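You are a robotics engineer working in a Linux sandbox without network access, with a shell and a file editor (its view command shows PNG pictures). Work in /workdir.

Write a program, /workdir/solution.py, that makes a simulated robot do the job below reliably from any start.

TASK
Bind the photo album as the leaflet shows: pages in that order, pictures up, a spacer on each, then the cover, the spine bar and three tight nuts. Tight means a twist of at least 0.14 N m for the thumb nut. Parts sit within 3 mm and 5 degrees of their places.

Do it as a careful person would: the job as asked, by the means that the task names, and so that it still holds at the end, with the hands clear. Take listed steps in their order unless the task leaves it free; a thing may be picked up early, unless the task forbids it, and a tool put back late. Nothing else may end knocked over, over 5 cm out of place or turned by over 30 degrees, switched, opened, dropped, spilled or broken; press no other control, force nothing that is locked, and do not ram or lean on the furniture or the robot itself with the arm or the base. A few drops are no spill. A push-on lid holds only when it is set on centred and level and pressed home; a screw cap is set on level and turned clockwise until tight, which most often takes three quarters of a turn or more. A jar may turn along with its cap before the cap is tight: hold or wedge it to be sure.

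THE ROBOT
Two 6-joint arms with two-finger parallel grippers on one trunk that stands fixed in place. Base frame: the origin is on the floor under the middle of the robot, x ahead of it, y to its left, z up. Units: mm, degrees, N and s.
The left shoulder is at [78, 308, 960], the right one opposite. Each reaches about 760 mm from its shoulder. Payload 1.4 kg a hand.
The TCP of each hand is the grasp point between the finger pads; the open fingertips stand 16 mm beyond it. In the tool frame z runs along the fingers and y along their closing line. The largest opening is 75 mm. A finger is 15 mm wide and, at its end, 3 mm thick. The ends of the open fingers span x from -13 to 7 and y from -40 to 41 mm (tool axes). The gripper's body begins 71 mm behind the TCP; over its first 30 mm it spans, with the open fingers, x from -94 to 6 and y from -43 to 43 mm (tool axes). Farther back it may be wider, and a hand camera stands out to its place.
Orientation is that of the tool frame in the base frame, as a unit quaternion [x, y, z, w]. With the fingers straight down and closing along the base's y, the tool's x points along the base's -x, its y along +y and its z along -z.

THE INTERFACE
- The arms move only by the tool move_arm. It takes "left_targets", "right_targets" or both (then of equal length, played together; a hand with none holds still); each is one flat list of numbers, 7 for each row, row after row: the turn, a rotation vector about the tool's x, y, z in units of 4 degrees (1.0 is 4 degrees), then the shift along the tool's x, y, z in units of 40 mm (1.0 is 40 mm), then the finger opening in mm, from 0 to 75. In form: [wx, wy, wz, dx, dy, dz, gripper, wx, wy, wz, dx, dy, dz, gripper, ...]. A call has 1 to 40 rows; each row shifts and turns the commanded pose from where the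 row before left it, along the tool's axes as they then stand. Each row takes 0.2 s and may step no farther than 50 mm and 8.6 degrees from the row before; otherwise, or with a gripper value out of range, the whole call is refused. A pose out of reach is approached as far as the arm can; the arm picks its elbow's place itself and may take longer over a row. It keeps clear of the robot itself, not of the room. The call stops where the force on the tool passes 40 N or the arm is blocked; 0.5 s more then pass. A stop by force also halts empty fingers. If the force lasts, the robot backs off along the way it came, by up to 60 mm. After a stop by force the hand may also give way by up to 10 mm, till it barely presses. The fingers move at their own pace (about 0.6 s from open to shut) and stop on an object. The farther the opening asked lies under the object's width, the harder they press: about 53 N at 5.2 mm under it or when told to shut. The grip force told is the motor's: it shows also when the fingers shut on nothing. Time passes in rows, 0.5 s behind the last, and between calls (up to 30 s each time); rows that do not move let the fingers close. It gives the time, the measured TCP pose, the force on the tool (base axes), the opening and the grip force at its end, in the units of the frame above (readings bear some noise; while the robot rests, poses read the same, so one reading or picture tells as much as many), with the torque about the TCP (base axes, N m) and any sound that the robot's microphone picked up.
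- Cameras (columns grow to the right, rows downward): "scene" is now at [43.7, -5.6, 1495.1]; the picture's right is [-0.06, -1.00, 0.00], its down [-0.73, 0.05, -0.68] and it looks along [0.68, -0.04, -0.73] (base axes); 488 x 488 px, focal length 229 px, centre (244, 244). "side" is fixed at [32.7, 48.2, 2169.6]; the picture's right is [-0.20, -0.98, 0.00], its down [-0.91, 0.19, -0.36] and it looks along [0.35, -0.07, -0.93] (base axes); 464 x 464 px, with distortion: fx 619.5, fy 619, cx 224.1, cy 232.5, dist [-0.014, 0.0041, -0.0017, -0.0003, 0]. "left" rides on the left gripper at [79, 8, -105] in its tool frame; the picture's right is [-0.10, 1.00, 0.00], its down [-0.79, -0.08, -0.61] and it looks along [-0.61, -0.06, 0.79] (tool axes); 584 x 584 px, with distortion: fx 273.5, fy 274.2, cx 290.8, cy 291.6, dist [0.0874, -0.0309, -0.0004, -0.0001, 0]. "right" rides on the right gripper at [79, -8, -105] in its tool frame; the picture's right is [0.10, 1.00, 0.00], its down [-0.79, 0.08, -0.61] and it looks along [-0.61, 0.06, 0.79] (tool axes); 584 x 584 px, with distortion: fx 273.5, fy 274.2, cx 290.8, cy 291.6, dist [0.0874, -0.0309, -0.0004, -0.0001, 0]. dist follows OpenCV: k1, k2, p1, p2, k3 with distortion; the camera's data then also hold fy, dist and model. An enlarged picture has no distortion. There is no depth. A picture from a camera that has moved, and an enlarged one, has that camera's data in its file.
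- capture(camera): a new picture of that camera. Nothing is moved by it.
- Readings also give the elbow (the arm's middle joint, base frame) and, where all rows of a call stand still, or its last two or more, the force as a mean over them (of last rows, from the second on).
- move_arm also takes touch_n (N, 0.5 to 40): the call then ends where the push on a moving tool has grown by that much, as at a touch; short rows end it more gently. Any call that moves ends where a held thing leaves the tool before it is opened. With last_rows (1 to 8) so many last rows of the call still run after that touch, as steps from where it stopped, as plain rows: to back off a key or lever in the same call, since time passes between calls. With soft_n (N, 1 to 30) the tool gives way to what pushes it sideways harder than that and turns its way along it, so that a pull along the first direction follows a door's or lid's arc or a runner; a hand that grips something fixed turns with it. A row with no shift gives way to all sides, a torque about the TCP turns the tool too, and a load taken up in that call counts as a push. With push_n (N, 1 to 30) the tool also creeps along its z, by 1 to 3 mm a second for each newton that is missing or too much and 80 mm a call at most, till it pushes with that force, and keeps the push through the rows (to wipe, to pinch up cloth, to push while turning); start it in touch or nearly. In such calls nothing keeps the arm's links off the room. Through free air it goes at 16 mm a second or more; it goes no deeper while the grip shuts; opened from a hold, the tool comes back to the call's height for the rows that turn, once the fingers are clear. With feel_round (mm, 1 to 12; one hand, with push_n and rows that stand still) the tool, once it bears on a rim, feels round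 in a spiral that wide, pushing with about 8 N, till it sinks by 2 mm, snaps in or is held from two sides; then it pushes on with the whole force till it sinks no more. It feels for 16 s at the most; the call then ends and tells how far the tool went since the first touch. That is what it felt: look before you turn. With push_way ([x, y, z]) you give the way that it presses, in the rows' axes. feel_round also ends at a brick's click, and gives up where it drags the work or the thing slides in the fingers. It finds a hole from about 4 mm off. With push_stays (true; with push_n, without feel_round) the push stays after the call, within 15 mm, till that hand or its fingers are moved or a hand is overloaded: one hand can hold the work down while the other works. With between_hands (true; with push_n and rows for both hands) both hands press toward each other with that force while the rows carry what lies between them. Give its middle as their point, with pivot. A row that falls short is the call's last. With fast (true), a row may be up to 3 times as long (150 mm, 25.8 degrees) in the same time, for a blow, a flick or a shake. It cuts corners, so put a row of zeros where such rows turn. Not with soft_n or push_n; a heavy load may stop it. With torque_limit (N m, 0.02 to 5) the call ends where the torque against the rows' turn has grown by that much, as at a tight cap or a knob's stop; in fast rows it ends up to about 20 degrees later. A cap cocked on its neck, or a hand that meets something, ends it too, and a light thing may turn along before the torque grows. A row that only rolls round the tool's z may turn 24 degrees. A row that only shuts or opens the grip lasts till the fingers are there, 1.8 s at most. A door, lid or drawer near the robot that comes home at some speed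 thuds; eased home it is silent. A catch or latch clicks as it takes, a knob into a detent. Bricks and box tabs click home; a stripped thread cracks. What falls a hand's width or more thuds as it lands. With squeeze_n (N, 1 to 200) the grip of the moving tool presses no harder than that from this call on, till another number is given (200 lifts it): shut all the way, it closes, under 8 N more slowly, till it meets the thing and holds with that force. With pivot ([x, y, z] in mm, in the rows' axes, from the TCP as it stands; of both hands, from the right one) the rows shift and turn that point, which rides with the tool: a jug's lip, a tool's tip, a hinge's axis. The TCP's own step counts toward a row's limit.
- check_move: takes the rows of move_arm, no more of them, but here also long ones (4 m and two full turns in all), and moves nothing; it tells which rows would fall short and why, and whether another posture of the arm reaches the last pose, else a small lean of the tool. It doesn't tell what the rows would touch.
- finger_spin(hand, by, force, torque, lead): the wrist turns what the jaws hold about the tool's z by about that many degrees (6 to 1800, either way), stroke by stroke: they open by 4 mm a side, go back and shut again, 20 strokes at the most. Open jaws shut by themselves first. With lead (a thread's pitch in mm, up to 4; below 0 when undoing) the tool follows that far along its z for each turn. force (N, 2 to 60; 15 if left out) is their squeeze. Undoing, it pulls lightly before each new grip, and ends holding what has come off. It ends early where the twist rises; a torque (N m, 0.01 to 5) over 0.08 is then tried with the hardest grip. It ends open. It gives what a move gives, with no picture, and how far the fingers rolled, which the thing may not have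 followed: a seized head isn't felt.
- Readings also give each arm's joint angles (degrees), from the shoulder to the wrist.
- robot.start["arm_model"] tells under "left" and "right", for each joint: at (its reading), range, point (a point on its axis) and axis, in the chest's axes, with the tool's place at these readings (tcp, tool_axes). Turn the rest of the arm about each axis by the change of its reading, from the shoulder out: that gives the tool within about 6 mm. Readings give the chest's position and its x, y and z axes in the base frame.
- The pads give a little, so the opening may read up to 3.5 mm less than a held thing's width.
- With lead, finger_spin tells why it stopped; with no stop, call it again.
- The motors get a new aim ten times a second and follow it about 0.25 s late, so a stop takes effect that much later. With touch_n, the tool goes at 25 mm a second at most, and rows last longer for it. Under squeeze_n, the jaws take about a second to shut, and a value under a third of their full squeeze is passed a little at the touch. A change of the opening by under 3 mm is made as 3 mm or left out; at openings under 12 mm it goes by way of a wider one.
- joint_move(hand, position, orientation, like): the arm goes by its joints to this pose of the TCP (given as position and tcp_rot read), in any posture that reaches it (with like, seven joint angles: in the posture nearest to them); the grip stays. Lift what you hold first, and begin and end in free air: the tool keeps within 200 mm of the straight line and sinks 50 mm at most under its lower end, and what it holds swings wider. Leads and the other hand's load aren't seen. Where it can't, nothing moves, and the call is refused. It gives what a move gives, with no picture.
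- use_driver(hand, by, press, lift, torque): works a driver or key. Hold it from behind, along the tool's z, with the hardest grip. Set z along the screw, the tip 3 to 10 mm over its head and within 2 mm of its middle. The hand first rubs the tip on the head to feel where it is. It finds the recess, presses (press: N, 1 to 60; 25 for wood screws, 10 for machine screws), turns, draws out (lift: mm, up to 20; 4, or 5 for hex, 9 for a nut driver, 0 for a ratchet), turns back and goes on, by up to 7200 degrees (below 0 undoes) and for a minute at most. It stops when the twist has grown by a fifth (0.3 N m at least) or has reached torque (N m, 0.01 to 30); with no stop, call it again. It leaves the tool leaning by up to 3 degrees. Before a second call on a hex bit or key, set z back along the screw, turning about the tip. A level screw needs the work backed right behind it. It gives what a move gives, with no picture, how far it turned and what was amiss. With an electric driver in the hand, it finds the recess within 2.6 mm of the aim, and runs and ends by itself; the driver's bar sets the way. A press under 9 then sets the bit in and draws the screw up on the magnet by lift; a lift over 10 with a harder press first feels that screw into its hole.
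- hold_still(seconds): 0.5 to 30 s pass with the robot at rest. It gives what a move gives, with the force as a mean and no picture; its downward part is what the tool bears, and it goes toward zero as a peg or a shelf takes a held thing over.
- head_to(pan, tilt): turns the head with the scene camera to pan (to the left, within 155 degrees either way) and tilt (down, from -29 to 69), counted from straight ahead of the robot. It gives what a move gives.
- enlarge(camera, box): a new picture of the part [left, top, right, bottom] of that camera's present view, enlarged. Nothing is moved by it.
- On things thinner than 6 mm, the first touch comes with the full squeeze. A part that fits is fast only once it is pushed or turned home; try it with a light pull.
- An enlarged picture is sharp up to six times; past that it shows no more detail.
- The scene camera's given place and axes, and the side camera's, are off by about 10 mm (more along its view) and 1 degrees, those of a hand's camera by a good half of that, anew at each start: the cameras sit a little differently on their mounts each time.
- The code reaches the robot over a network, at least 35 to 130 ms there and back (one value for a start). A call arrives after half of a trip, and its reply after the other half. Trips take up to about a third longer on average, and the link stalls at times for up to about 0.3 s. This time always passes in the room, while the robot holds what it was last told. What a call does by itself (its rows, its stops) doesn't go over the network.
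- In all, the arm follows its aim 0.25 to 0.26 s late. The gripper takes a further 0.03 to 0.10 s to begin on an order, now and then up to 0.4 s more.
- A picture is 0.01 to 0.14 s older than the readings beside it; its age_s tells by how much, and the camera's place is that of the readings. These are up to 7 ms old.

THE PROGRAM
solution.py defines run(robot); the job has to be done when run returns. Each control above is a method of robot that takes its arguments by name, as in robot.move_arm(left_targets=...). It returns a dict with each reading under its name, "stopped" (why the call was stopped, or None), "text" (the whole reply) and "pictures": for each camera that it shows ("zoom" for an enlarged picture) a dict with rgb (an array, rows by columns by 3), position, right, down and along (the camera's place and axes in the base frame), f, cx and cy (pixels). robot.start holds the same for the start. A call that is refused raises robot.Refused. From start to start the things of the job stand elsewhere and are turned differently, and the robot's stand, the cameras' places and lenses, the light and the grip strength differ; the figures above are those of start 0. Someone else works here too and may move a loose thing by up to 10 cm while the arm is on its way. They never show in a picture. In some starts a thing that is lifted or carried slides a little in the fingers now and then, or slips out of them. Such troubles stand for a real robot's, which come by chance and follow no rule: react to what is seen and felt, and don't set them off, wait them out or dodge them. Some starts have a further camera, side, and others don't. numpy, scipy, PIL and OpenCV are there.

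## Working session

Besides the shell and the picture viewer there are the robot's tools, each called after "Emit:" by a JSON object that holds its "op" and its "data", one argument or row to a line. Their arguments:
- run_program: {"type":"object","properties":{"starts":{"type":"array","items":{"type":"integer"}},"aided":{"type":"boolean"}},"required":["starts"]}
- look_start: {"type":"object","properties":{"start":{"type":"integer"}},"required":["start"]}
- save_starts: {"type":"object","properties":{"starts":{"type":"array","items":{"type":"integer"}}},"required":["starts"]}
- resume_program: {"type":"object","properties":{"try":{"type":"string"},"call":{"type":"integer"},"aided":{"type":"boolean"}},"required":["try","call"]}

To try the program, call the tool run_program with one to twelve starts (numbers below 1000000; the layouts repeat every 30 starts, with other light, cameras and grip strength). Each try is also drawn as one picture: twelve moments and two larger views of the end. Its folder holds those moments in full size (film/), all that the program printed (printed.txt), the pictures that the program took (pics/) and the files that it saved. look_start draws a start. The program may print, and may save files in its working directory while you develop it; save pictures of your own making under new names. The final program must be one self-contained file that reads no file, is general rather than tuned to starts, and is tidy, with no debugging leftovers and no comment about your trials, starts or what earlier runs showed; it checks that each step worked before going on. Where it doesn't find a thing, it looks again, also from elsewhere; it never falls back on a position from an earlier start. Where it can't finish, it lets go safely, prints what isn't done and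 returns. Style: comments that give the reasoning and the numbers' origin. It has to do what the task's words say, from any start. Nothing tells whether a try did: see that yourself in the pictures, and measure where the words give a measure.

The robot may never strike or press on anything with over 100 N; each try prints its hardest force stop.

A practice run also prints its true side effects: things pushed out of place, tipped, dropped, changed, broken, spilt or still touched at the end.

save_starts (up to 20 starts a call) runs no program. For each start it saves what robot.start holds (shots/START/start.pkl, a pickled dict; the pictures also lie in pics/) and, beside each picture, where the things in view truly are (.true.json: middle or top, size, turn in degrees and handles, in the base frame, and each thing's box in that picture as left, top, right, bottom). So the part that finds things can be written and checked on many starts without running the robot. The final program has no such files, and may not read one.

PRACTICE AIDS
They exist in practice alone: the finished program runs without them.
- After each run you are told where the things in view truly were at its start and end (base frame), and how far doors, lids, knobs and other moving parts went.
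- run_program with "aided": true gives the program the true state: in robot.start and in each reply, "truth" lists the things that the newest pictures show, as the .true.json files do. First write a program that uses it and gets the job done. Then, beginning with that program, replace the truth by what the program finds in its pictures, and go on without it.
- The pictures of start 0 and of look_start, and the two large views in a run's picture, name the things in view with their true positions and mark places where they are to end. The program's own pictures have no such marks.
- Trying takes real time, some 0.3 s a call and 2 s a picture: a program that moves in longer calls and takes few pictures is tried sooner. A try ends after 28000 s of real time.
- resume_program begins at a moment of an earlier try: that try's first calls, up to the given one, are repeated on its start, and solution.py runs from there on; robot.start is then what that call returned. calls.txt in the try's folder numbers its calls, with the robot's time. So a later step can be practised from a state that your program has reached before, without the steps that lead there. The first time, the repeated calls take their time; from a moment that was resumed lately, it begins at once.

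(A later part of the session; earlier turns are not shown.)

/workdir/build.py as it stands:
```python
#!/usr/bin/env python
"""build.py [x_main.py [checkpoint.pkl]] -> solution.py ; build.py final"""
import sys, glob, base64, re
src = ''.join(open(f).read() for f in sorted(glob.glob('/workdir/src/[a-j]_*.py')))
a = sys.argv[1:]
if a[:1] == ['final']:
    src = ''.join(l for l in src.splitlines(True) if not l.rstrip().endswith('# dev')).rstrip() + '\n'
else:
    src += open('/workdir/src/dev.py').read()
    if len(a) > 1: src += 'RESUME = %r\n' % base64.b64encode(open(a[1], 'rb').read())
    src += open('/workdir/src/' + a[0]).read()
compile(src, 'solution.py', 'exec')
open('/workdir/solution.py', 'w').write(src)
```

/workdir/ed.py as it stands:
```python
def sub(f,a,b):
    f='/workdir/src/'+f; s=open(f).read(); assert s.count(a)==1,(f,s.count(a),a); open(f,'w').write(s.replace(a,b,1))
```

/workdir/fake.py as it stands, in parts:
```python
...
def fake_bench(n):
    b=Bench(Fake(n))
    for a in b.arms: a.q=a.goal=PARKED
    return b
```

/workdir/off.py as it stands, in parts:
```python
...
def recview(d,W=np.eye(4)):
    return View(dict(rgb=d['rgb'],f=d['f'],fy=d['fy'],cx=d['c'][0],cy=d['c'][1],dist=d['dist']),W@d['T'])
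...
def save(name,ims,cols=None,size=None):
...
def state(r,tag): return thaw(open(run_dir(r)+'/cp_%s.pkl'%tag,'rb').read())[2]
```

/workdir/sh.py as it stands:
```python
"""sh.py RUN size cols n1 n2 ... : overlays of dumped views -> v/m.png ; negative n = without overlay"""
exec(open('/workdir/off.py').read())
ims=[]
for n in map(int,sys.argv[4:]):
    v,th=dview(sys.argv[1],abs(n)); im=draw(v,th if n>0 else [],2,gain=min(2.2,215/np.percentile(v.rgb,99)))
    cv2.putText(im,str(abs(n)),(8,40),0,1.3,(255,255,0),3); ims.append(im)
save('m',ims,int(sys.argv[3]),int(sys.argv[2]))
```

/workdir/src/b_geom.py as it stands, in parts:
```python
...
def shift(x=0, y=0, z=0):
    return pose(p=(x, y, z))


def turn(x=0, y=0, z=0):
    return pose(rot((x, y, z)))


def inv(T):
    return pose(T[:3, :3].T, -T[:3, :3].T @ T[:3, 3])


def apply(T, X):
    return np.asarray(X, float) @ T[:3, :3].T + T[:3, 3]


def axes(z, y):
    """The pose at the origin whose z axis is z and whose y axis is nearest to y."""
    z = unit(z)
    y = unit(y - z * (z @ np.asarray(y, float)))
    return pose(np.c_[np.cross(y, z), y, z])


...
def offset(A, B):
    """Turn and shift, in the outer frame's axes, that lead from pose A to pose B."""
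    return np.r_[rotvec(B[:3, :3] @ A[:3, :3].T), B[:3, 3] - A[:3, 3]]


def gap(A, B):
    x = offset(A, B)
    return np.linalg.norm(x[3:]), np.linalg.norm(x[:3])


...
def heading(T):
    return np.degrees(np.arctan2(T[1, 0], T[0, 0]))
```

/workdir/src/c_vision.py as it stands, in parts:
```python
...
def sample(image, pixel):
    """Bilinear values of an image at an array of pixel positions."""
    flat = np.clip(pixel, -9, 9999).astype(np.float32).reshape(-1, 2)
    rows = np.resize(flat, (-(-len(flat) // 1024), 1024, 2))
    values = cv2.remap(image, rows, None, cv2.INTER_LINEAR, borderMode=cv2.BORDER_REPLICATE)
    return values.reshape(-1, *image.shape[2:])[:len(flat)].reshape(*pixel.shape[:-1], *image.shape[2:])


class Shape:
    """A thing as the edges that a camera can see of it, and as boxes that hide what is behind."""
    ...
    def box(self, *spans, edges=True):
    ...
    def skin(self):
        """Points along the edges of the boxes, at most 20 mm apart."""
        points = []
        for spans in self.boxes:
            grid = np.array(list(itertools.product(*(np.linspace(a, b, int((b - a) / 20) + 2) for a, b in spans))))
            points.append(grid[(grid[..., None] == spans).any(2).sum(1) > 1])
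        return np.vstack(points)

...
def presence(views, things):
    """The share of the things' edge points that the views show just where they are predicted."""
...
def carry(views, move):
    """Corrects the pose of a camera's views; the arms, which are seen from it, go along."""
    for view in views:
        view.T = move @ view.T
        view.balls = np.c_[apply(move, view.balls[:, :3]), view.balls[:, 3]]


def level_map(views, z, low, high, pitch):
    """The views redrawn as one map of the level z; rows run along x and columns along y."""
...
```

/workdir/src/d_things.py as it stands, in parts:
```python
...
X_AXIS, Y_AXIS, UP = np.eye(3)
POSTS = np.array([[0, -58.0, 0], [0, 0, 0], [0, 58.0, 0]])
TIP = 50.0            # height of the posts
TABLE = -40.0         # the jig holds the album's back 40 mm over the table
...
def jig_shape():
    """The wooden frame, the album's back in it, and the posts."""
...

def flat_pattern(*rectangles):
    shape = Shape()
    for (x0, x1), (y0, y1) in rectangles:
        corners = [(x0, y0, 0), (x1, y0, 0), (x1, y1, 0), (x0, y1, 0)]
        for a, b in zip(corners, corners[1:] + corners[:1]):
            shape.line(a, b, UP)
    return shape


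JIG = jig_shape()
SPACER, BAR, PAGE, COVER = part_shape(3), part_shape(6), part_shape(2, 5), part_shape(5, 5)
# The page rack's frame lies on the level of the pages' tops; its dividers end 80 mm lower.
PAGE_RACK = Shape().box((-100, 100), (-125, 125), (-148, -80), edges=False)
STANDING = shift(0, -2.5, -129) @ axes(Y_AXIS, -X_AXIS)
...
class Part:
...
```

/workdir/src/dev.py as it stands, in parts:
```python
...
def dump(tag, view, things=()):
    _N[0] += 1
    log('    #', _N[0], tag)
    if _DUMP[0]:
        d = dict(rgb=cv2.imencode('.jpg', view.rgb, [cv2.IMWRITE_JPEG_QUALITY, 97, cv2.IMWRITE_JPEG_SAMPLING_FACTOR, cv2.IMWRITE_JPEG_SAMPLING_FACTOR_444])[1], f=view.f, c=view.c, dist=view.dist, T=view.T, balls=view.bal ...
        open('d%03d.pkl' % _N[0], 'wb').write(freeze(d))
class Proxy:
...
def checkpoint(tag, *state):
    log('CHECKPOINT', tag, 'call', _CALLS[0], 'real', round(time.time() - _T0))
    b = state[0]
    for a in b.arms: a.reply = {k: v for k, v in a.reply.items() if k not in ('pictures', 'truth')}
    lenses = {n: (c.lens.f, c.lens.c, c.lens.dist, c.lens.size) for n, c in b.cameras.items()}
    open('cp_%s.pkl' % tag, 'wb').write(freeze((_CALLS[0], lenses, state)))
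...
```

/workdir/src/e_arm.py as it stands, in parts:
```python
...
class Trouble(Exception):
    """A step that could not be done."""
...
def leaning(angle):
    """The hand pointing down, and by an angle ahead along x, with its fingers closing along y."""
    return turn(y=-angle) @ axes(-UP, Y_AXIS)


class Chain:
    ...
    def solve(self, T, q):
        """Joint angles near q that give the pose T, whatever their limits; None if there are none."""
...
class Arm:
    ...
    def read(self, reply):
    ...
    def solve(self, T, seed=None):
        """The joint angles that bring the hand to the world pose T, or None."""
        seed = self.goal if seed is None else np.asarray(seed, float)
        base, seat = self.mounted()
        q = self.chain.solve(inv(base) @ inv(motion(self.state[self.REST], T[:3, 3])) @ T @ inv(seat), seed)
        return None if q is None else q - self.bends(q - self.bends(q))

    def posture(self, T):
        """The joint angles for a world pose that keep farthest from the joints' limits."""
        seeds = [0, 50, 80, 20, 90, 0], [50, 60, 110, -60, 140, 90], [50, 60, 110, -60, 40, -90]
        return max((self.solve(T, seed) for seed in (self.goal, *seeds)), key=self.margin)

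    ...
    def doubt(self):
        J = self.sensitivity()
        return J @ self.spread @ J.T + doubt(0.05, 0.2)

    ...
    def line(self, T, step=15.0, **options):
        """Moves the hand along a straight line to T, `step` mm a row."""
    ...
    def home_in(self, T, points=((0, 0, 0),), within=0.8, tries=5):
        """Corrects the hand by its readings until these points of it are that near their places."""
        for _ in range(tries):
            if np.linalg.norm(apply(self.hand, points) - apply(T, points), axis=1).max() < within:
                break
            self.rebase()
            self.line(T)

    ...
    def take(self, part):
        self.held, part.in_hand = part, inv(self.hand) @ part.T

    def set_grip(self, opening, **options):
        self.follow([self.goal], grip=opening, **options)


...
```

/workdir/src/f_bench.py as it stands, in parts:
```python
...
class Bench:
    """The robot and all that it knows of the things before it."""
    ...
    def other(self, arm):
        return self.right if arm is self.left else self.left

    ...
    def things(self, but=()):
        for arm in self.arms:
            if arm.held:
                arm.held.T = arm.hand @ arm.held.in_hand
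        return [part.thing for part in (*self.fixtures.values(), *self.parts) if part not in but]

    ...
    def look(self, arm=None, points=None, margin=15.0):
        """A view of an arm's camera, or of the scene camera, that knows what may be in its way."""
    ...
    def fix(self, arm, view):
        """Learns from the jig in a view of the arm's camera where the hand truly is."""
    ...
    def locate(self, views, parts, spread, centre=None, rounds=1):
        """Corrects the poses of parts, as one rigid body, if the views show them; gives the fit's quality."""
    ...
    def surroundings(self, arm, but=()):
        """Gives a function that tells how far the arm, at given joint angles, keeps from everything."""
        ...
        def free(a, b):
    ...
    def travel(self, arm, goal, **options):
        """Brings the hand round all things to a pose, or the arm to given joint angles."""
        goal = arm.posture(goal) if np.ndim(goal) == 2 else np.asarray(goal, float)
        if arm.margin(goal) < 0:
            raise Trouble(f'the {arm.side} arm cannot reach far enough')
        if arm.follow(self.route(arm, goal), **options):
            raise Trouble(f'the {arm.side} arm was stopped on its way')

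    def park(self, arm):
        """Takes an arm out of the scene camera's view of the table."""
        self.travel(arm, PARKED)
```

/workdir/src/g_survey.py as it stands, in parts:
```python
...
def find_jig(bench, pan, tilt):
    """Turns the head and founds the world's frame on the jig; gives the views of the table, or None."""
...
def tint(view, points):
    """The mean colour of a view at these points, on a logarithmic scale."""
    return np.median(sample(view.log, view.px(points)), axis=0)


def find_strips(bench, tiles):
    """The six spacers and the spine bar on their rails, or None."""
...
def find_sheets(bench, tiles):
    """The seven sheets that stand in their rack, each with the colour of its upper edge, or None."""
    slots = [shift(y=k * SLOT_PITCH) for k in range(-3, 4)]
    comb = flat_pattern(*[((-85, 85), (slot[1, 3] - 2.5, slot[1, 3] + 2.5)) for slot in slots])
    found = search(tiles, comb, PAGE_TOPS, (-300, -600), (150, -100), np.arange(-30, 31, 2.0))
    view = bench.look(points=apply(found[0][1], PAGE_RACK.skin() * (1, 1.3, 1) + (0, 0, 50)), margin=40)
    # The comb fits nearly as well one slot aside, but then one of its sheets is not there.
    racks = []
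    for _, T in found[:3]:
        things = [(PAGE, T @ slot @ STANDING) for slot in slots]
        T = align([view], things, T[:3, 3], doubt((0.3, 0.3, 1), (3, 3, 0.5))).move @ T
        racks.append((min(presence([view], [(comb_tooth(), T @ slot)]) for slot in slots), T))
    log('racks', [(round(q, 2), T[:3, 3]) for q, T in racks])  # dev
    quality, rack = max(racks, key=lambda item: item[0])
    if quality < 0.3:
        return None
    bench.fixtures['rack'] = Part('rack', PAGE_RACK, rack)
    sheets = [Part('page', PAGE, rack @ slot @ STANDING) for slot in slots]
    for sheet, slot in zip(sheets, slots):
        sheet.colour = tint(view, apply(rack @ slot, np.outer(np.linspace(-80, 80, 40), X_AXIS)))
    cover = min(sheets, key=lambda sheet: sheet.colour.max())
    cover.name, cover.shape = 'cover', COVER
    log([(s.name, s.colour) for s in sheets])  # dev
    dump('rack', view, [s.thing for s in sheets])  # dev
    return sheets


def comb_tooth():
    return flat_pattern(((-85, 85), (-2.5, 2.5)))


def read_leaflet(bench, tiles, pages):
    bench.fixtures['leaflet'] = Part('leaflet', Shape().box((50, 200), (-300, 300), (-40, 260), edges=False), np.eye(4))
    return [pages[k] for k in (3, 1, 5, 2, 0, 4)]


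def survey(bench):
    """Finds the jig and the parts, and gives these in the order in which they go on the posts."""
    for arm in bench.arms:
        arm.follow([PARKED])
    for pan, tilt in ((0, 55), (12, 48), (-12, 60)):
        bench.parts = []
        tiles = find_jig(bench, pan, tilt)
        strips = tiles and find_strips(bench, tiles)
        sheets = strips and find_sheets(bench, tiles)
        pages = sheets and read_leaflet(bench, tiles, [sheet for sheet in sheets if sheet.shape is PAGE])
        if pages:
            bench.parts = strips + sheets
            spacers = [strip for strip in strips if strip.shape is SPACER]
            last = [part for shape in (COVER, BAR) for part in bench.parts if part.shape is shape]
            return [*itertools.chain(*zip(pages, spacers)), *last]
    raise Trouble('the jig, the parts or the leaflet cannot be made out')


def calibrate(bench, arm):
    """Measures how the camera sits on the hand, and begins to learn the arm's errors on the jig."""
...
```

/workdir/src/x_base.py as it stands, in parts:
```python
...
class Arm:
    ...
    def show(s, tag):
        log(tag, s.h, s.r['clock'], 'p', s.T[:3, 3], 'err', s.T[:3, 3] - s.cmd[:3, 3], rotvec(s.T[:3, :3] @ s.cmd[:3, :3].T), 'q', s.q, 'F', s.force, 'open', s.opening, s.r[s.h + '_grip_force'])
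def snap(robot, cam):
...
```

View /workdir/v/m.png

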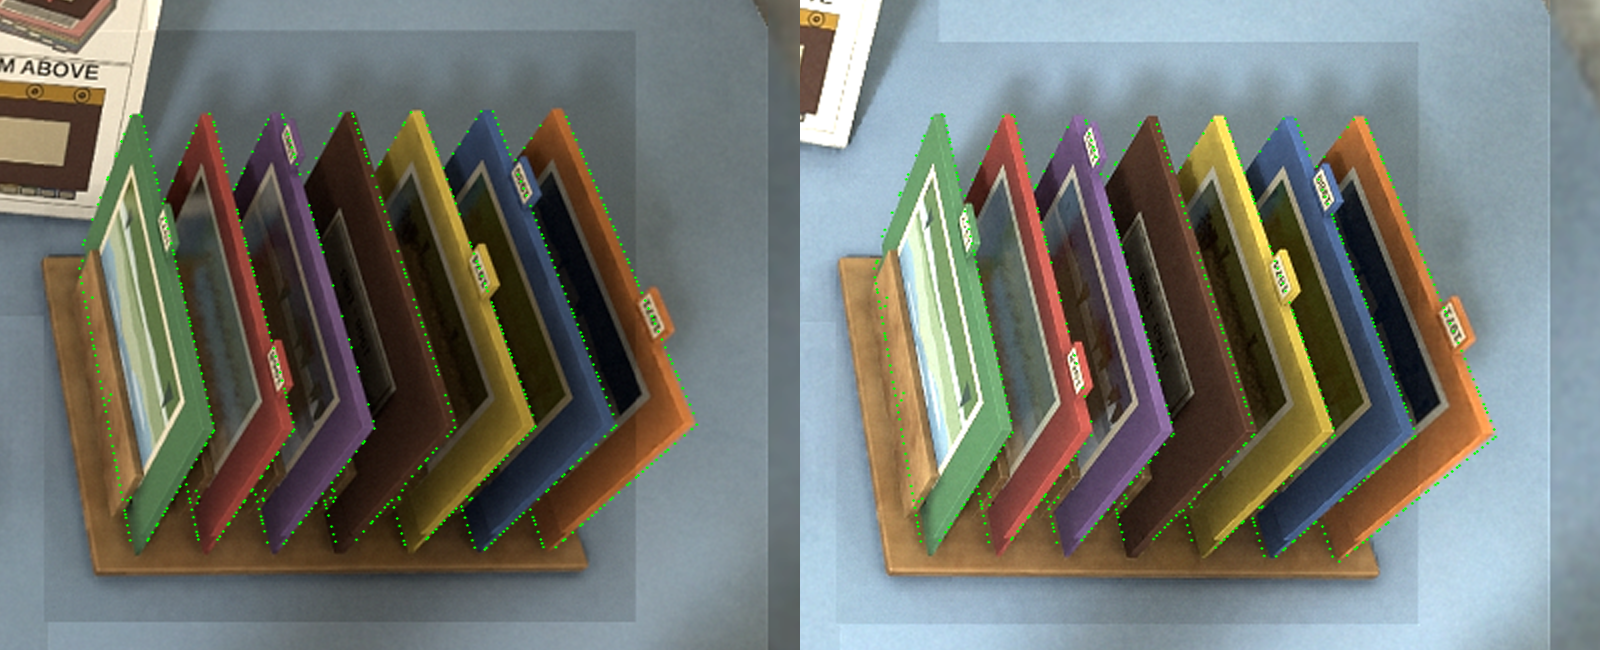

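```bash
cd /workdir; python - <<'EOF'
from ed import sub
s=open('src/g_survey.py').read()
a=s.index("    # The comb fits nearly"); b=s.index("    for sheet, slot in zip(sheets, slots):")
s=s[:a]+'''    # The comb fits nearly as well one slot aside, but then one of its sheets is not there.
    racks = []
    for _, T in found[:3]:
        bench.parts = [Part('page', PAGE, T @ slot @ STANDING) for slot in slots]
        bench.locate([view], bench.parts, doubt((0.3, 0.3, 1), (3, 3, 0.5)))
        qualities = [bench.locate([view], [sheet], doubt((1, 0.1, 0.3), (1, 1, 0.2))) for sheet in bench.parts]
        racks.append((min(qualities), T, bench.parts))
        print(np.array(qualities))  # dev
    quality, rack, sheets = max(racks, key=lambda item: item[0])
    if quality < 0.35:
        return None
    bench.fixtures['rack'] = Part('rack', PAGE_RACK, rack)
'''+s[b:]
s=s.replace('''    for sheet, slot in zip(sheets, slots):
        sheet.colour = tint(view, apply(rack @ slot, np.outer(np.linspace(-80, 80, 40), X_AXIS)))''','''    for sheet in sheets:
        sheet.colour = tint(view, apply(sheet.T, np.linspace((-126, -80, 5), (-126, 80, 5), 40)))''')
a=s.index("def comb_tooth"); b=s.index("def read_leaflet")
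s=s[:a]+s[b:]
open('src/g_survey.py','w').write(s)
EOF
cat > t.py <<'EOF'
exec(open('fake.py').read())
for n in range(10):
    log=lambda *a:0
    b=fake_bench(n); tiles=find_jig(b,0,55); t=time.time()
    st=find_strips(b,tiles); sh=find_sheets(b,tiles)
    print(n,round(time.time()-t,1),st and [s.name[:3] for s in st],sh and [s.name[0]+str((s.colour-s.colour.mean()).round(1))+str(s.colour.max().round(1)) for s in sh])
EOF
python t.py
```

```text
[0.69 0.8  0.81 0.71 0.83 0.72 0.66]
[0.79 0.8  0.68 0.83 0.73 0.77 0.18]
[0.02 0.7  0.8  0.81 0.7  0.83 0.58]
0 2.1 ['spa', 'spa', 'spa', 'spa', 'spa', 'spa', 'spi'] ['p[ 0.4  0.  -0.5]4.5', 'p[-0.2 -0.   0.2]4.2', 'p[ 0.3  0.2 -0.5]4.6', 'c[ 0.3 -0.  -0.3]3.9', 'p[ 0.1 -0.2  0.1]4.1', 'p[ 0.4 -0.2 -0.3]4.4', 'p[-0.1  0.2 -0.1]4.5']
[0.64 0.63 0.76 0.71 0.8  0.7  0.57]
[0.68 0.76 0.7  0.8  0.73 0.69 0.21]
[0.78 0.63 0.8  0.74 0.72 0.28 0.18]
1 2.0 ['spa', 'spa', 'spa', 'spa', 'spa', 'spa', 'spi'] ['p[ 0.5  0.  -0.5]4.4', 'p[-0.2 -0.   0.2]4.1', 'p[ 0.4  0.2 -0.5]4.6', 'c[ 0.3 -0.  -0.3]3.9', 'p[ 0.1 -0.2  0.1]4.2', 'p[ 0.5 -0.2 -0.3]4.4', 'p[-0.1  0.2 -0.1]4.5']
[0.62 0.67 0.73 0.62 0.7  0.69 0.59]
[0.71 0.76 0.64 0.72 0.72 0.72 0.24]
[0.01 0.61 0.71 0.72 0.63 0.71 0.66]
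2 2.0 ['spa', 'spa', 'spa', 'spa', 'spa', 'spa', 'spi'] ['p[ 0.5  0.  -0.5]4.7', 'p[-0.2  0.   0.2]4.5', 'p[ 0.4  0.2 -0.6]4.9', 'c[ 0.3 -0.  -0.3]4.2', 'p[ 0.1 -0.1  0.1]4.4', 'p[ 0.5 -0.1 -0.3]4.7', 'p[-0.1  0.2 -0.2]4.8']
[0.74 0.78 0.67 0.76 0.71 0.64 0.14]
[0.69 0.73 0.77 0.66 0.76 0.71 0.49]
[0.79 0.68 0.79 0.74 0.66 0.18 0.31]
3 2.0 ['spa', 'spa', 'spa', 'spa', 'spa', 'spa', 'spi'] ['p[ 0.5  0.  -0.5]4.4', 'p[-0.2 -0.   0.2]4.1', 'p[ 0.3  0.2 -0.5]4.4', 'c[ 0.3 -0.  -0.3]3.8', 'p[ 0.1 -0.2  0.1]4.2', 'p[ 0.4 -0.2 -0.3]4.5', 'p[-0.1  0.2 -0.1]4.6']
[0.68 0.72 0.73 0.71 0.7  0.67 0.6 ]
[0.71 0.72 0.71 0.73 0.7  0.69 0.23]
[0.02 0.68 0.72 0.71 0.7  0.71 0.65]
4 1.9 ['spa', 'spa', 'spa', 'spa', 'spa', 'spa', 'spi'] ['p[ 0.4  0.  -0.5]4.6', 'p[-0.2 -0.   0.2]4.4', 'p[ 0.3  0.2 -0.5]4.8', 'c[ 0.3 -0.  -0.2]4.2', 'p[ 0.  -0.2  0.1]4.5', 'p[ 0.4 -0.2 -0.3]4.7', 'p[-0.1  0.2 -0.1]4.8']
[0.67 0.79 0.79 0.67 0.71 0.57 0.71]
[0.13 0.14 0.21 0.2  0.21 0.22 0.09]
[0.01 0.66 0.78 0.79 0.66 0.7  0.55]
5 2.1 ['spa', 'spa', 'spa', 'spa', 'spa', 'spa', 'spi'] ['p[ 0.4  0.  -0.4]4.6', 'p[-0.3 -0.   0.3]4.5', 'p[ 0.3  0.2 -0.5]4.7', 'c[ 0.2 -0.  -0.2]4.0', 'p[-0.  -0.2  0.2]4.4', 'p[ 0.4 -0.2 -0.2]4.5', 'p[-0.1  0.2 -0.1]4.6']
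[0.65 0.78 0.8  0.69 0.78 0.73 0.65]
[0.79 0.79 0.69 0.78 0.72 0.76 0.18]
[0.02 0.66 0.79 0.8  0.69 0.78 0.66]
6 2.1 ['spa', 'spa', 'spa', 'spa', 'spa', 'spa', 'spi'] ['p[ 0.4  0.  -0.5]4.8', 'p[-0.2 -0.   0.2]4.5', 'p[ 0.3  0.2 -0.5]4.8', 'c[ 0.3 -0.  -0.2]4.1', 'p[ 0.  -0.2  0.1]4.4', 'p[ 0.4 -0.2 -0.3]4.6', 'p[-0.1  0.2 -0.1]4.7']
[0.7  0.77 0.8  0.67 0.78 0.75 0.66]
[0.78 0.81 0.66 0.78 0.75 0.77 0.21]
[0.01 0.67 0.69 0.74 0.67 0.75 0.58]
7 2.1 ['spa', 'spa', 'spa', 'spa', 'spa', 'spa', 'spi'] ['p[ 0.5  0.  -0.5]4.4', 'p[-0.2 -0.   0.2]4.1', 'p[ 0.4  0.2 -0.6]4.5', 'c[ 0.3 -0.  -0.3]3.8', 'p[ 0.1 -0.2  0.1]4.0', 'p[ 0.5 -0.1 -0.3]4.3', 'p[-0.1  0.2 -0.2]4.4']
[0.64 0.75 0.75 0.62 0.71 0.71 0.61]
[0.78 0.78 0.62 0.74 0.73 0.75 0.2 ]
[0.01 0.65 0.76 0.72 0.61 0.71 0.63]
8 2.3 ['spa', 'spa', 'spa', 'spa', 'spa', 'spa', 'spi'] ['p[ 0.4  0.  -0.4]4.6', 'p[-0.2 -0.   0.2]4.4', 'p[ 0.3  0.2 -0.5]4.8', 'c[ 0.3 -0.  -0.2]4.0', 'p[ 0.  -0.2  0.1]4.4', 'p[ 0.4 -0.2 -0.3]4.6', 'p[-0.1  0.2 -0.1]4.6']
[0.67 0.79 0.77 0.69 0.75 0.6  0.61]
[0.78 0.77 0.67 0.74 0.6  0.62 0.1 ]
[0.01 0.67 0.79 0.77 0.67 0.74 0.6 ]
9 2.2 ['spa', 'spa', 'spa', 'spa', 'spa', 'spa', 'spi'] ['p[ 0.5  0.  -0.5]4.6', 'p[-0.2 -0.   0.2]4.3', 'p[ 0.3  0.2 -0.5]4.6', 'c[ 0.3 -0.  -0.2]3.9', 'p[ 0.1 -0.2  0.1]4.2', 'p[ 0.5 -0.2 -0.3]4.5', 'p[-0.1  0.2 -0.1]4.5']
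```

```bash
cd /workdir; sed -i '/print(np.array(qualities))/d; s/sheet.colour.max())/sheet.colour.mean())/' src/g_survey.py; cat > t.py <<'EOF'
exec(open('fake.py').read())
ims=[];V={}
for n in (0,2,3,5,6,9):
    log=lambda *a:0
    b=fake_bench(n); tiles=find_jig(b,0,55)
    v=recview(b.robot.r['leaf']); v.T=b.head; V[n]=v
    ims.append(v.rgb)
save('m',ims,3)
EOF
python t.py
```

```text
(no output)
```

View /workdir/v/m.png

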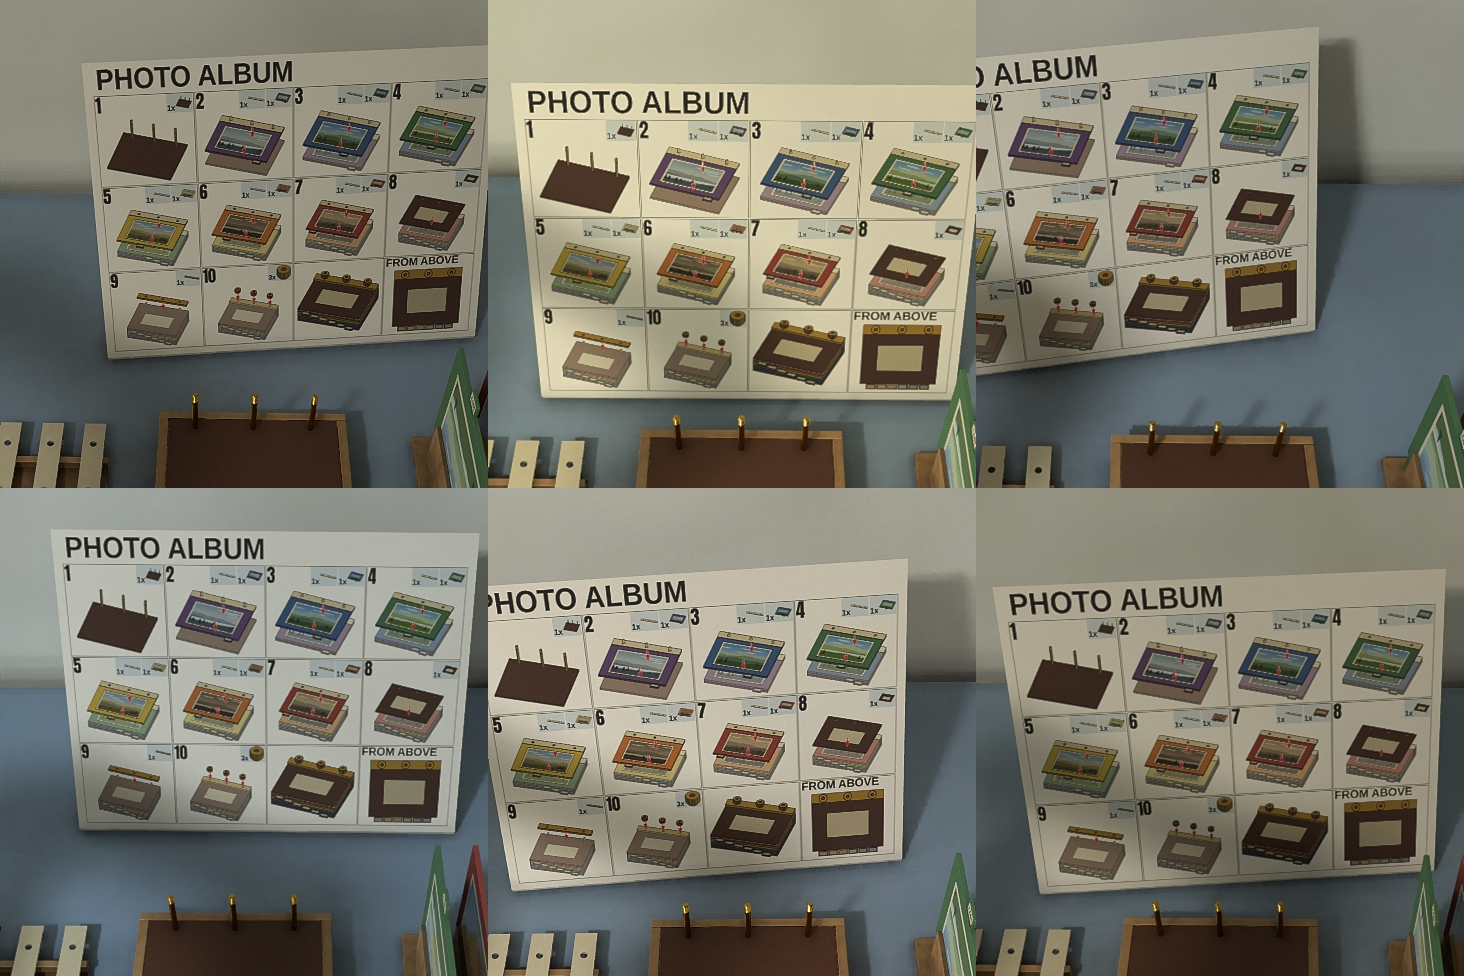

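```bash
cd /workdir; cat > t.py <<'EOF'
exec(open('fake.py').read())
log=lambda *a:0
b=fake_bench(5); tiles=find_jig(b,0,55)
v=recview(b.robot.r['leaf']); v.T=b.head
px=np.array([[80,341],[454,343],[479,46],[51,41.]])
def LT(x): return shift(x[0],x[1],TABLE+2)@turn(z=x[2])@turn(y=x[3])@axes((-1,0,0),UP)
def res(x):
    w,h=x[4:]; return (v.px(apply(LT(x),[(-w,0,0),(w,0,0),(w,h,0),(-w,h,0)]))-px).ravel()
s=least_squares(res,[100,0,0,20,200,300]); print(s.x,s.fun)
carry([v],inv(LT(s.x)))
im,_=level_map([v],0,(-220,-10),(220,330),0.5)
im=np.ascontiguousarray(np.clip((np.exp(im)-12)*1.3,0,255).astype(np.uint8).transpose(1,0,2)[::-1]); save('m',im); print(im.shape)
EOF
python t.py
```

```text
[169.35 -27.46  -0.7   30.06 209.74 299.96] [ 0.11 -0.79  0.15  0.79 -0.13 -0.77 -0.1   0.77]
(680, 880, 3)
```

View /workdir/v/m.png

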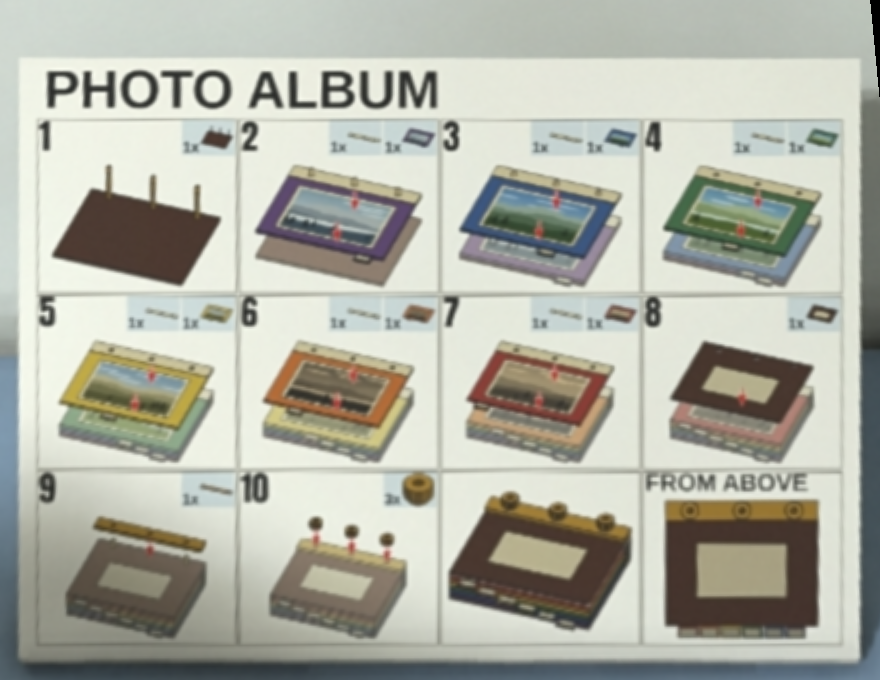

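```bash
cd /workdir; python - <<'EOF'
from ed import sub
s=open('src/g_survey.py').read()
a=s.index("def read_leaflet"); b=s.index("def survey")
s=s[:a]+'''def read_leaflet(bench, pages):
    """The pages in the order of the leaflet's steps, or None."""
    def on_panels(*points):
        return PANELS[:, None] + np.c_[points, np.zeros(len(points))]

    drawn, blank = on_panels((25, 40), (50, 48), (75, 38), (50, 22)), on_panels((5, 55), (8, 10), (95, 10), (96, 60))
    view = bench.look(points=[(x, y, z) for x, z in ((40, TABLE), (380, 230)) for y in (-380, 380)], margin=0)
    light = cv2.GaussianBlur(view.log.mean(2), (0, 0), 1.5)
    # The leaflet stands where each of its twelve drawings is darker than the paper round it.
    places = np.array(list(itertools.product(range(30, 300, 6), range(-250, 251, 6), [TABLE + 2])))
    found = []
    for angle in range(-30, 31, 2):
        dark, bright = (sample(light, view.px(apply(turn(z=angle) @ PROPPED, points) + places[:, None, None]))
                        for points in (drawn, blank))
        score = np.tanh(3 * (bright.min(2) - dark.mean(2))).mean(1)
        found.append((score.max(), shift(*places[score.argmax()]) @ turn(z=angle) @ PROPPED))
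    score, T = max(found, key=lambda item: item[0])
    leaflet = bench.fixtures['leaflet'] = Part('leaflet', LEAFLET, T)
    view = bench.look(points=apply(T, LEAFLET.skin()))
    if score < 0.5 or bench.locate([view], [leaflet], doubt((0.2, 0.5, 1.5), (4, 4, 0.5)), rounds=2) < 0.4:
        return None
    # Steps 2 to 7 each add a page, whose colour shows left and right of its photo.
    rims = on_panels(*np.linspace((17.5, 38), (25, 49.5), 8), *np.linspace((75, 33), (82, 44), 8))
    printed = [tint(view, apply(leaflet.T, rims[k])) - tint(view, apply(leaflet.T, blank[k])) for k in range(1, 7)]

    def hues(colours):      # free of brightness and of the light's own colour
        colours = np.array(colours) - np.mean(colours, axis=0)
        colours -= colours.mean(1, keepdims=True)
        return colours / colours.std()

    misfit = cdist(hues(printed), hues([page.colour for page in pages]))
    steps, order = linear_sum_assignment(misfit ** 2)
    log('leaflet', round(score, 2), leaflet.T[:3, 3], round(heading(leaflet.T)) + 90, order, misfit[steps, order], np.sort(misfit, 1)[:, 1])  # dev
    return [pages[k] for k in order] if misfit[steps, order].max() < 1 else None


'''+s[b:]
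s=s.replace("read_leaflet(bench, tiles, [","read_leaflet(bench, [")
open('src/g_survey.py','w').write(s)
sub('d_things.py','''def flat_pattern(''','''def leaflet_shape():
    """A board with a grid of four by three panels; x runs to the reader's right and y up."""
    shape = Shape().box((-210, 210), (0, 300), (-4, 0))
    for x in np.linspace(-201.5, 201.5, 5):
        shape.line((x, 8, 0), (x, 270, 0), UP, step=4)
    for y in np.linspace(8, 270, 4):
        shape.line((-201.5, y, 0), (201.5, y, 0), UP, step=4)
    return shape


def flat_pattern(''')
sub('d_things.py','''JIG = jig_shape()
''','''JIG, LEAFLET = jig_shape(), leaflet_shape()
PROPPED = turn(y=30) @ axes(-X_AXIS, UP)      # the leaflet leans back by 30 degrees
PANELS = np.array([(x, y, 0) for y in (183, 95.5, 8) for x in (-201.5, -100.75, 0, 100.75)])      # lower left corners
''')
EOF
cat > t.py <<'EOF'
exec(open('fake.py').read())
for n in range(10):
    log=lambda *a:0
    b=fake_bench(n); tiles=find_jig(b,0,55); t=time.time()
    st=find_strips(b,tiles); sh=find_sheets(b,tiles); log=print;t=time.time()
    read_leaflet(b,[s for s in sh if s.shape is PAGE]); print(round(time.time()-t,1))
EOF
python t.py
```

```text
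  locate leaflet [0.6] [-0.25  0.89 -0.42  6.05  2.88  1.06] [0.1  0.24 0.14 0.41 0.11 0.28]
leaflet 0.94 [148.01 -49.12 -35.71] 6 [3 1 5 2 0 4] [0.08 0.09 0.1  0.04 0.07 0.12] [1.43 1.48 1.83 0.88 0.91 1.1 ]
1.7
  locate leaflet [0.57] [-0.06  0.65 -0.89  5.64  1.64  0.13] [0.12 0.18 0.14 0.37 0.15 0.32]
leaflet 0.91 [ 70.31  -7.29 -37.  ] -7 [3 1 5 2 0 4] [0.05 0.16 0.2  0.04 0.08 0.17] [1.39 1.51 1.87 0.89 0.92 1.16]
1.5
  locate leaflet [0.56] [-0.13  0.74 -1.93  2.6   3.1   0.07] [0.11 0.18 0.13 0.35 0.14 0.29]
leaflet 0.91 [ 84.89  -4.59 -36.92] 0 [3 1 5 2 0 4] [0.05 0.09 0.13 0.03 0.08 0.12] [1.39 1.47 1.85 0.92 0.93 1.05]
1.6
  locate leaflet [0.52] [ 0.01  0.62 -1.51  3.99  0.67  0.53] [0.11 0.2  0.13 0.4  0.14 0.31]
leaflet 0.89 [146.19  82.7  -36.64] 10 [3 1 5 2 0 4] [0.11 0.18 0.14 0.51 0.2  0.21] [1.42 1.51 1.93 0.98 0.91 1.04]
1.6
  locate leaflet [0.58] [0.45 0.31 0.71 5.13 1.18 0.78] [0.11 0.19 0.14 0.34 0.14 0.27]
leaflet 0.92 [142.23  21.27 -36.68] -11 [3 1 5 2 0 4] [0.13 0.14 0.1  0.03 0.04 0.02] [1.37 1.43 1.76 0.89 0.87 1.15]
1.6
  locate leaflet [0.58] [ 0.51  0.59  0.14  6.09 -0.96  1.22] [0.11 0.24 0.16 0.36 0.14 0.24]
leaflet 0.91 [166.76 -27.99 -35.97] 0 [3 1 5 2 0 4] [0.09 0.08 0.06 0.03 0.07 0.04] [1.43 1.44 1.83 0.91 0.92 1.1 ]
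1.5
  locate leaflet [0.59] [ 0.18  0.8  -0.47  6.8   1.59  0.61] [0.11 0.2  0.14 0.39 0.14 0.3 ]
leaflet 0.91 [106.94  40.62 -36.33] 6 [3 1 5 2 0 4] [0.07 0.09 0.05 0.04 0.07 0.08] [1.43 1.46 1.85 0.86 0.89 1.09]
1.5
  locate leaflet [0.57] [-0.28  1.16 -1.05  2.62  5.45  1.43] [0.11 0.24 0.15 0.38 0.13 0.27]
leaflet 0.91 [150.04 -39.74 -35.  ] -1 [3 1 5 2 0 4] [0.04 0.02 0.09 0.07 0.07 0.12] [1.41 1.45 1.84 0.9  0.89 1.1 ]
1.6
  locate leaflet [0.53] [ 0.07  0.97 -0.08  7.6   1.7   0.72] [0.12 0.23 0.15 0.41 0.14 0.32]
leaflet 0.89 [161.42  51.96 -35.99] 8 [3 1 5 2 0 4] [0.04 0.08 0.07 0.07 0.09 0.05] [1.44 1.48 1.89 0.89 0.91 1.06]
1.6
  locate leaflet [0.58] [ 0.1   0.78 -0.85  2.59 -1.25  0.58] [0.11 0.2  0.14 0.37 0.13 0.29]
leaflet 0.91 [ 96.74 -15.89 -36.38] 5 [3 1 5 2 0 4] [0.06 0.1  0.06 0.09 0.06 0.02] [1.43 1.48 1.83 0.88 0.89 1.08]
1.5
```

```bash
cd /workdir; sed -i 's/PROPPED = turn(y=30) @ axes(-X_AXIS, UP)      # the leaflet leans back by 30 degrees/PROPPED = turn(y=30.6) @ axes(-X_AXIS, UP)      # the leaflet leans back/' src/d_things.py
cat > src/h_stack.py <<'EOF'
# ---------------------------------------------------------------- stacking

class Way(NamedTuple):
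    """How a part is carried: the hand's pose on it, and its own turn while it goes down the posts."""
    grip: np.ndarray
    slant: np.ndarray

    def at(self, height):
        return shift(z=height) @ self.slant


def best_way(arm, part, ways, lift):
    """The way that keeps the joints farthest from their limits, from the rack to the stack."""
    def margin(way):
        poses = part.T, shift(z=lift) @ part.T, way.at(TIP + 15), way.at(0)
        return min(arm.margin(arm.posture(T @ way.grip)) for T in poses)

    # Twelve degrees are plenty; the ways are listed with the plainest first.
    way = max(ways, key=lambda way: min(margin(way), 12))
    log('way', part.name, [k for k, w in enumerate(ways) if w is way], round(margin(way), 1))  # dev
    return way


def sheet_ways(part):
    """By the fore-edge, left of the middle; the spine goes down first so that the lower finger stays free."""
    return [Way(shift(-121, y, 2.5) @ turn(z=-swing) @ axes(X_AXIS, UP), turn(y=tilt))
            for tilt in (7, 9) for y in (25, 45) for swing in (0, 8, 15)]


def strip_ways(part):
    """By the long edges, between the rails; at the jig the hand comes from the left, along the posts."""
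    top = part.shape.boxes[0][2, 1]
    return [Way(shift(0, -24, top + 8) @ turn(z=90) @ turn(x=-roll) @ leaning(35), turn(z=180)) for roll in (0, 6, 12)]


def fetch(bench, arm, part):
    sheet = arm is bench.right
    way = best_way(arm, part, (sheet_ways if sheet else strip_ways)(part), 70 if sheet else 40)
    arm.grip = 26.0 if sheet else 37.0
    neighbours = [other for other in bench.parts if other not in bench.stack and gap(other.T, part.T)[0] < 100]
    bench.travel(arm, shift(z=50) @ part.T @ way.grip)
    view = bench.look(arm, apply(part.T, part.shape.skin()), margin=40)
    bench.locate([view], neighbours, arm.doubt() + doubt(0.5, 3), centre=arm.hand[:3, 3], rounds=2)
    bench.locate([view], [part], doubt(0.4, 1))
    grasp = part.T @ way.grip
    arm.line(shift(z=25) @ grasp)
    arm.home_in(shift(z=25) @ grasp, within=1.5)
    arm.line(grasp, step=8)
    arm.home_in(grasp, within=1.2)
    log('at grasp', offset(grasp, arm.hand), arm.force)  # dev
    arm.set_grip(0, squeeze_n=200 if sheet else 15)
    log('shut', arm.opening, arm.reply[arm.side + '_grip_force'], offset(grasp, arm.hand), arm.force)  # dev
    arm.take(part)
    arm.line(shift(z=70 if sheet else 40) @ grasp, step=10)
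    log('lifted', arm.opening, arm.force)  # dev
    return way


def measure(bench, arm, spread):
    part = arm.held
    own = bench.look(arm, np.vstack([JIG.skin(), apply(part.T, part.shape.skin())]), margin=5)
    bench.fix(arm, own)
    scene = bench.look(points=apply(part.T, part.shape.skin()), margin=25)
    return bench.locate([own, scene], [part], spread, centre=arm.hand[:3, 3], rounds=2)


def thread(bench, arm, part, way):
    def hand(height):
        return way.at(height) @ inv(part.in_hand)

    def report(tag):  # dev
        bench.things(); log(tag, 'holes', (apply(part.T, POSTS) - POSTS).ravel(), 'F', arm.force, 'q', arm.q, 'open', arm.opening)  # dev

    bench.travel(arm, hand(TIP + 22))
    measure(bench, arm, doubt(1.5, 3))
    report('high')  # dev
    for attempt in range(5):
        arm.line(hand(TIP + 3), step=6)
        for _ in range(4):
            arm.home_in(hand(TIP + 3), apply(part.in_hand, POSTS), within=0.7)
            report('homed')  # dev
            measure(bench, arm, doubt(0.4, 1))
            report('hover')  # dev
            if abs(apply(part.T, POSTS) - POSTS)[:, :2].max() < 0.7:
                break
        arm.line(hand(TIP - 7), step=1.5)
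        report('down')  # dev
        measure(bench, arm, doubt(1, 2))
        report('seen')  # dev
        if apply(part.T, POSTS)[:, 2].max() < TIP - 3:
            break
        arm.line(hand(TIP + 8), step=4)
    else:
        raise Trouble(f'the {part.name} does not go on the posts')
    sheet = arm is bench.right
    arm.line(hand(bench.height + (3 if sheet else 11)), step=4)
    report('low')  # dev
    arm.set_grip(14 if sheet else 32)
    arm.held, part.T = None, shift(z=bench.height)
    bench.stack.append(part)
    here = arm.hand
    arm.line(here @ shift(z=-45) if sheet else shift(z=45) @ here, step=8)
    scene = bench.look(points=apply(part.T, part.shape.skin()), margin=25)
    log('placed', part.name, presence([scene], [part.thing]))  # dev
    dump('placed', scene, [part.thing])  # dev


EOF
cat > src/x2.py <<'EOF'
def run(robot):
    robot = Proxy(robot)
    try:
        bench = Bench(robot)
        order = survey(bench)
        log(bench.left.base)
        for arm in bench.arms:
            calibrate(bench, arm)
            log(arm.state)
            bench.park(arm)
        checkpoint('ready', bench, order)
        for k, part in enumerate(order[:2]):
            arm = bench.right if part.shape in (PAGE, COVER) else bench.left
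            way = fetch(bench, arm, part)
            thread(bench, arm, part, way)
            bench.park(arm)
            checkpoint('p%d' % (k + 1), bench, order)
    except Exception:
        log(traceback.format_exc())
EOF
python build.py x2.py
```

```text
(no output)
```

Emit:
{"op": "run_program", "data": {
  "starts": [6],
  "aided": true
}}

```text
start 6: the program ran to its end; ended at 66 s after 52 calls; force stops 0; side effects: album purple is still touched; picture: runs/013_start6/film.png
truly, at the start (base frame, mm): purple album page middle [470.0, -245.0, 824.0], turned 90.0 degrees; spacer strip middle [480.0, 173.0, 756.0], turned -90.0 degrees; blue album page middle [470.0, -347.0, 824.0], turned 90.0 degrees; spacer strip middle [480.0, 217.0, 756.0], turned -90.0 degrees; green album page middle [470.0, -177.0, 824.0], turned 90.0 degrees; spacer strip middle [480.0, 261.0, 756.0], turned -90.0 degrees; yellow album page middle [470.0, -313.0, 824.0], turned 90.0 degrees; spacer strip middle [480.0, 305.0, 756.0], turned -90.0 degrees; orange album page middle [470.0, -381.0, 824.0], turned 90.0 degrees; spacer strip middle [480.0, 349.0, 756.0], turned -90.0 degrees; red album page middle [470.0, -211.0, 824.0], turned 90.0 degrees; spacer strip middle [480.0, 393.0, 756.0], turned -90.0 degrees; album front cover middle [470.0, -280.0, 818.0], turned 90.0 degrees; spine bar middle [480.0, 437.0, 758.0], turned -90.0 degrees; thumb nut middle [328.0, 101.0, 747.0], turned 76.0 degrees; thumb nut middle [384.0, 3.0, 747.0], turned 29.0 degrees
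truly, at the end (base frame, mm): purple album page middle [468.0, -245.0, 891.0], turned 36.0 degrees; spacer strip middle [480.0, 173.0, 756.0], turned -90.0 degrees; blue album page middle [470.0, -347.0, 824.0], turned 90.0 degrees; spacer strip middle [480.0, 217.0, 756.0], turned -90.0 degrees; green album page middle [470.0, -177.0, 824.0], turned 90.0 degrees; spacer strip middle [480.0, 261.0, 756.0], turned -90.0 degrees; yellow album page middle [470.0, -313.0, 824.0], turned 90.0 degrees; spacer strip middle [480.0, 305.0, 756.0], turned -90.0 degrees; orange album page middle [470.0, -381.0, 824.0], turned 90.0 degrees; spacer strip middle [480.0, 349.0, 756.0], turned -90.0 degrees; red album page middle [470.0, -211.0, 824.0], turned 90.0 degrees; spacer strip middle [480.0, 393.0, 756.0], turned -90.0 degrees; album front cover middle [470.0, -280.0, 818.0], turned 90.0 degrees; spine bar middle [480.0, 437.0, 758.0], turned -90.0 degrees; thumb nut middle [328.0, 101.0, 747.0], turned 76.0 degrees; thumb nut middle [384.0, 3.0, 747.0], turned 29.0 degrees
```

```bash
cd /workdir; ./lg | sed -n '/^leaflet/,$p'
```

```text
leaflet 0.92 [106.21  40.41 -35.9 ] 5 [3 1 5 2 0 4] [0.08 0.06 0.02 0.06 0.12 0.09] [1.42 1.43 1.84 0.87 0.93 1.08]
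[[   1.      0.      0.   -546.05]
 [  -0.      1.      0.     -0.51]
 [   0.      0.      1.   -769.93]
 [   0.      0.      0.      1.  ]]
mount left 0.81 [-0.16  0.14  0.11 -3.94  4.94  4.94] #34
  fix left 0.71 [ -0.02   1.06  -0.27   8.85  -5.68 -11.53] [0.16 0.11 0.09 0.32 0.61 0.35] #35
  fix left 0.64 [-0.34 -0.21 -0.11  1.11  0.27  1.77] [0.34 0.22 0.09 0.61 0.85 0.57] #36
  fix left 0.7 [ 0.04  0.01 -0.05  1.93  0.08 -1.7 ] [0.08 0.08 0.05 0.19 0.2  0.24] #37
[ 0.57 -0.31  0.12 13.27 -3.89 -9.72 -0.04  0.64 -0.23  2.83 -1.42  0.1  -0.02  0.41  0.5   0.12  0.03 -0.02 -0.01  0.29 -0.05  0.13 -0.01 -0.01  0.01  0.51  0.2  -0.12]
mount right 0.77 [-0.05 -0.24  0.49  5.8   5.35 -2.17] #38
  fix right 0.72 [ -2.66   0.78   0.8   11.05 -13.98 -14.24] [0.18 0.12 0.09 0.36 0.63 0.39] #39
  fix right 0.76 [-0.2   0.33 -0.12  0.68  0.62 -0.21] [0.06 0.1  0.07 0.32 0.17 0.25] #40
  fix right 0.73 [-0.09  0.1   0.17  3.1   0.53 -2.04] [0.08 0.07 0.06 0.2  0.23 0.25] #41
[ -0.66  -0.24   0.08  17.7   -7.27 -12.47   0.04   0.39  -0.25   4.39   0.89  -0.73  -0.01   0.48   0.6    0.11  -0.3    0.1   -0.14   0.19   0.23   0.33   0.01   0.05   0.05   0.85  -0.08  -0.04]
CHECKPOINT ready call 44 real 64
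way page [1] 9.2
  locate page [0.39] [-0.18 -0.08  0.07 -0.87 -1.79  0.02] [0.13 0.14 0.05 0.2  0.14 0.13] #42
  locate page [0.45] [ 0.05  0.04  0.03  0.13 -1.7   0.15] [0.28 0.39 0.08 0.9  0.35 0.97] #43
at grasp [ 0.06 -0.05 -0.33 -0.3   0.25 -0.82] [ 2.9 -0.3  1. ]
shut 4.3 59.2 [-0.05  0.12 -0.26 -0.6  -0.09 -1.64] [-1.1 -0.8  0.7]
lifted 4.3 [ 3.7  1.1 -1.5]
Traceback (most recent call last):
  File "solution.py", line 1228, in run
    thread(bench, arm, part, way)
    ~~~~~~^^^^^^^^^^^^^^^^^^^^^^^
  File "solution.py", line 1132, in thread
    bench.travel(arm, hand(TIP + 22))
    ~~~~~~~~~~~~^^^^^^^^^^^^^^^^^^^^^
  File "solution.py", line 899, in travel
    if arm.follow(self.route(arm, goal), **options):
                  ~~~~~~~~~~^^^^^^^^^^^
  File "solution.py", line 892, in route
    raise Trouble(f'the {arm.side} arm finds no free way')
<run_path>.Trouble: the right arm finds no free way
```

```bash
cd /workdir; python sh.py 013 520 3 35 37 42; cat > t.py <<'EOF'
exec(open('off.py').read())
bench,order=state('013','ready'); arm=bench.right; part=order[0]
way=sheet_ways(part)[1]
arm.goal=arm.q=arm.posture(part.T@way.grip); arm.opening=4; arm.take(part)
c=bench.surroundings(arm)
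for z in (0,70,100,130,160):
    q=arm.solve(shift(z=z)@(part.T@way.grip if z==0 else T0),arm.q) ; 
    if z==0: T0=part.T@way.grip
    print(z,q,arm.margin(q),c(q))
for h in (TIP+40,TIP+22,TIP,0):
    q=arm.posture(way.at(h)@way.grip); print(h,q,c(q))
EOF
python t.py
```

```text
0 [ 7.94 27.39 91.96 48.42 90.3   8.76] 39.57549655462971 -30.84333455724996
70 [ 7.82 25.14 79.17 63.46 90.28  8.64] 24.536582347412036 7.936141117828129
100 [ 7.77 25.52 71.79 70.46 90.28  8.59] 17.541058145304618 26.638526063523443
130 [ 7.72 26.97 62.72 78.08 90.27  8.54] 9.919029887513389 26.74863425238925
160 [ 7.67 30.   50.9  86.87 90.26  8.48] 1.127284926017694 33.12960034465472
90.0 [ 60.17  37.94 130.5  -63.89 156.22 108.71] 8.994812660080896
72.0 [ 60.19  41.95 129.94 -67.33 156.25 108.72] 1.4894896100947363
50.0 [ 60.23  46.93 128.84 -71.18 156.28 108.75] -7.478486975979941
0 [ 60.3   58.37 124.72 -78.43 156.35 108.82] -24.457973330408645
```

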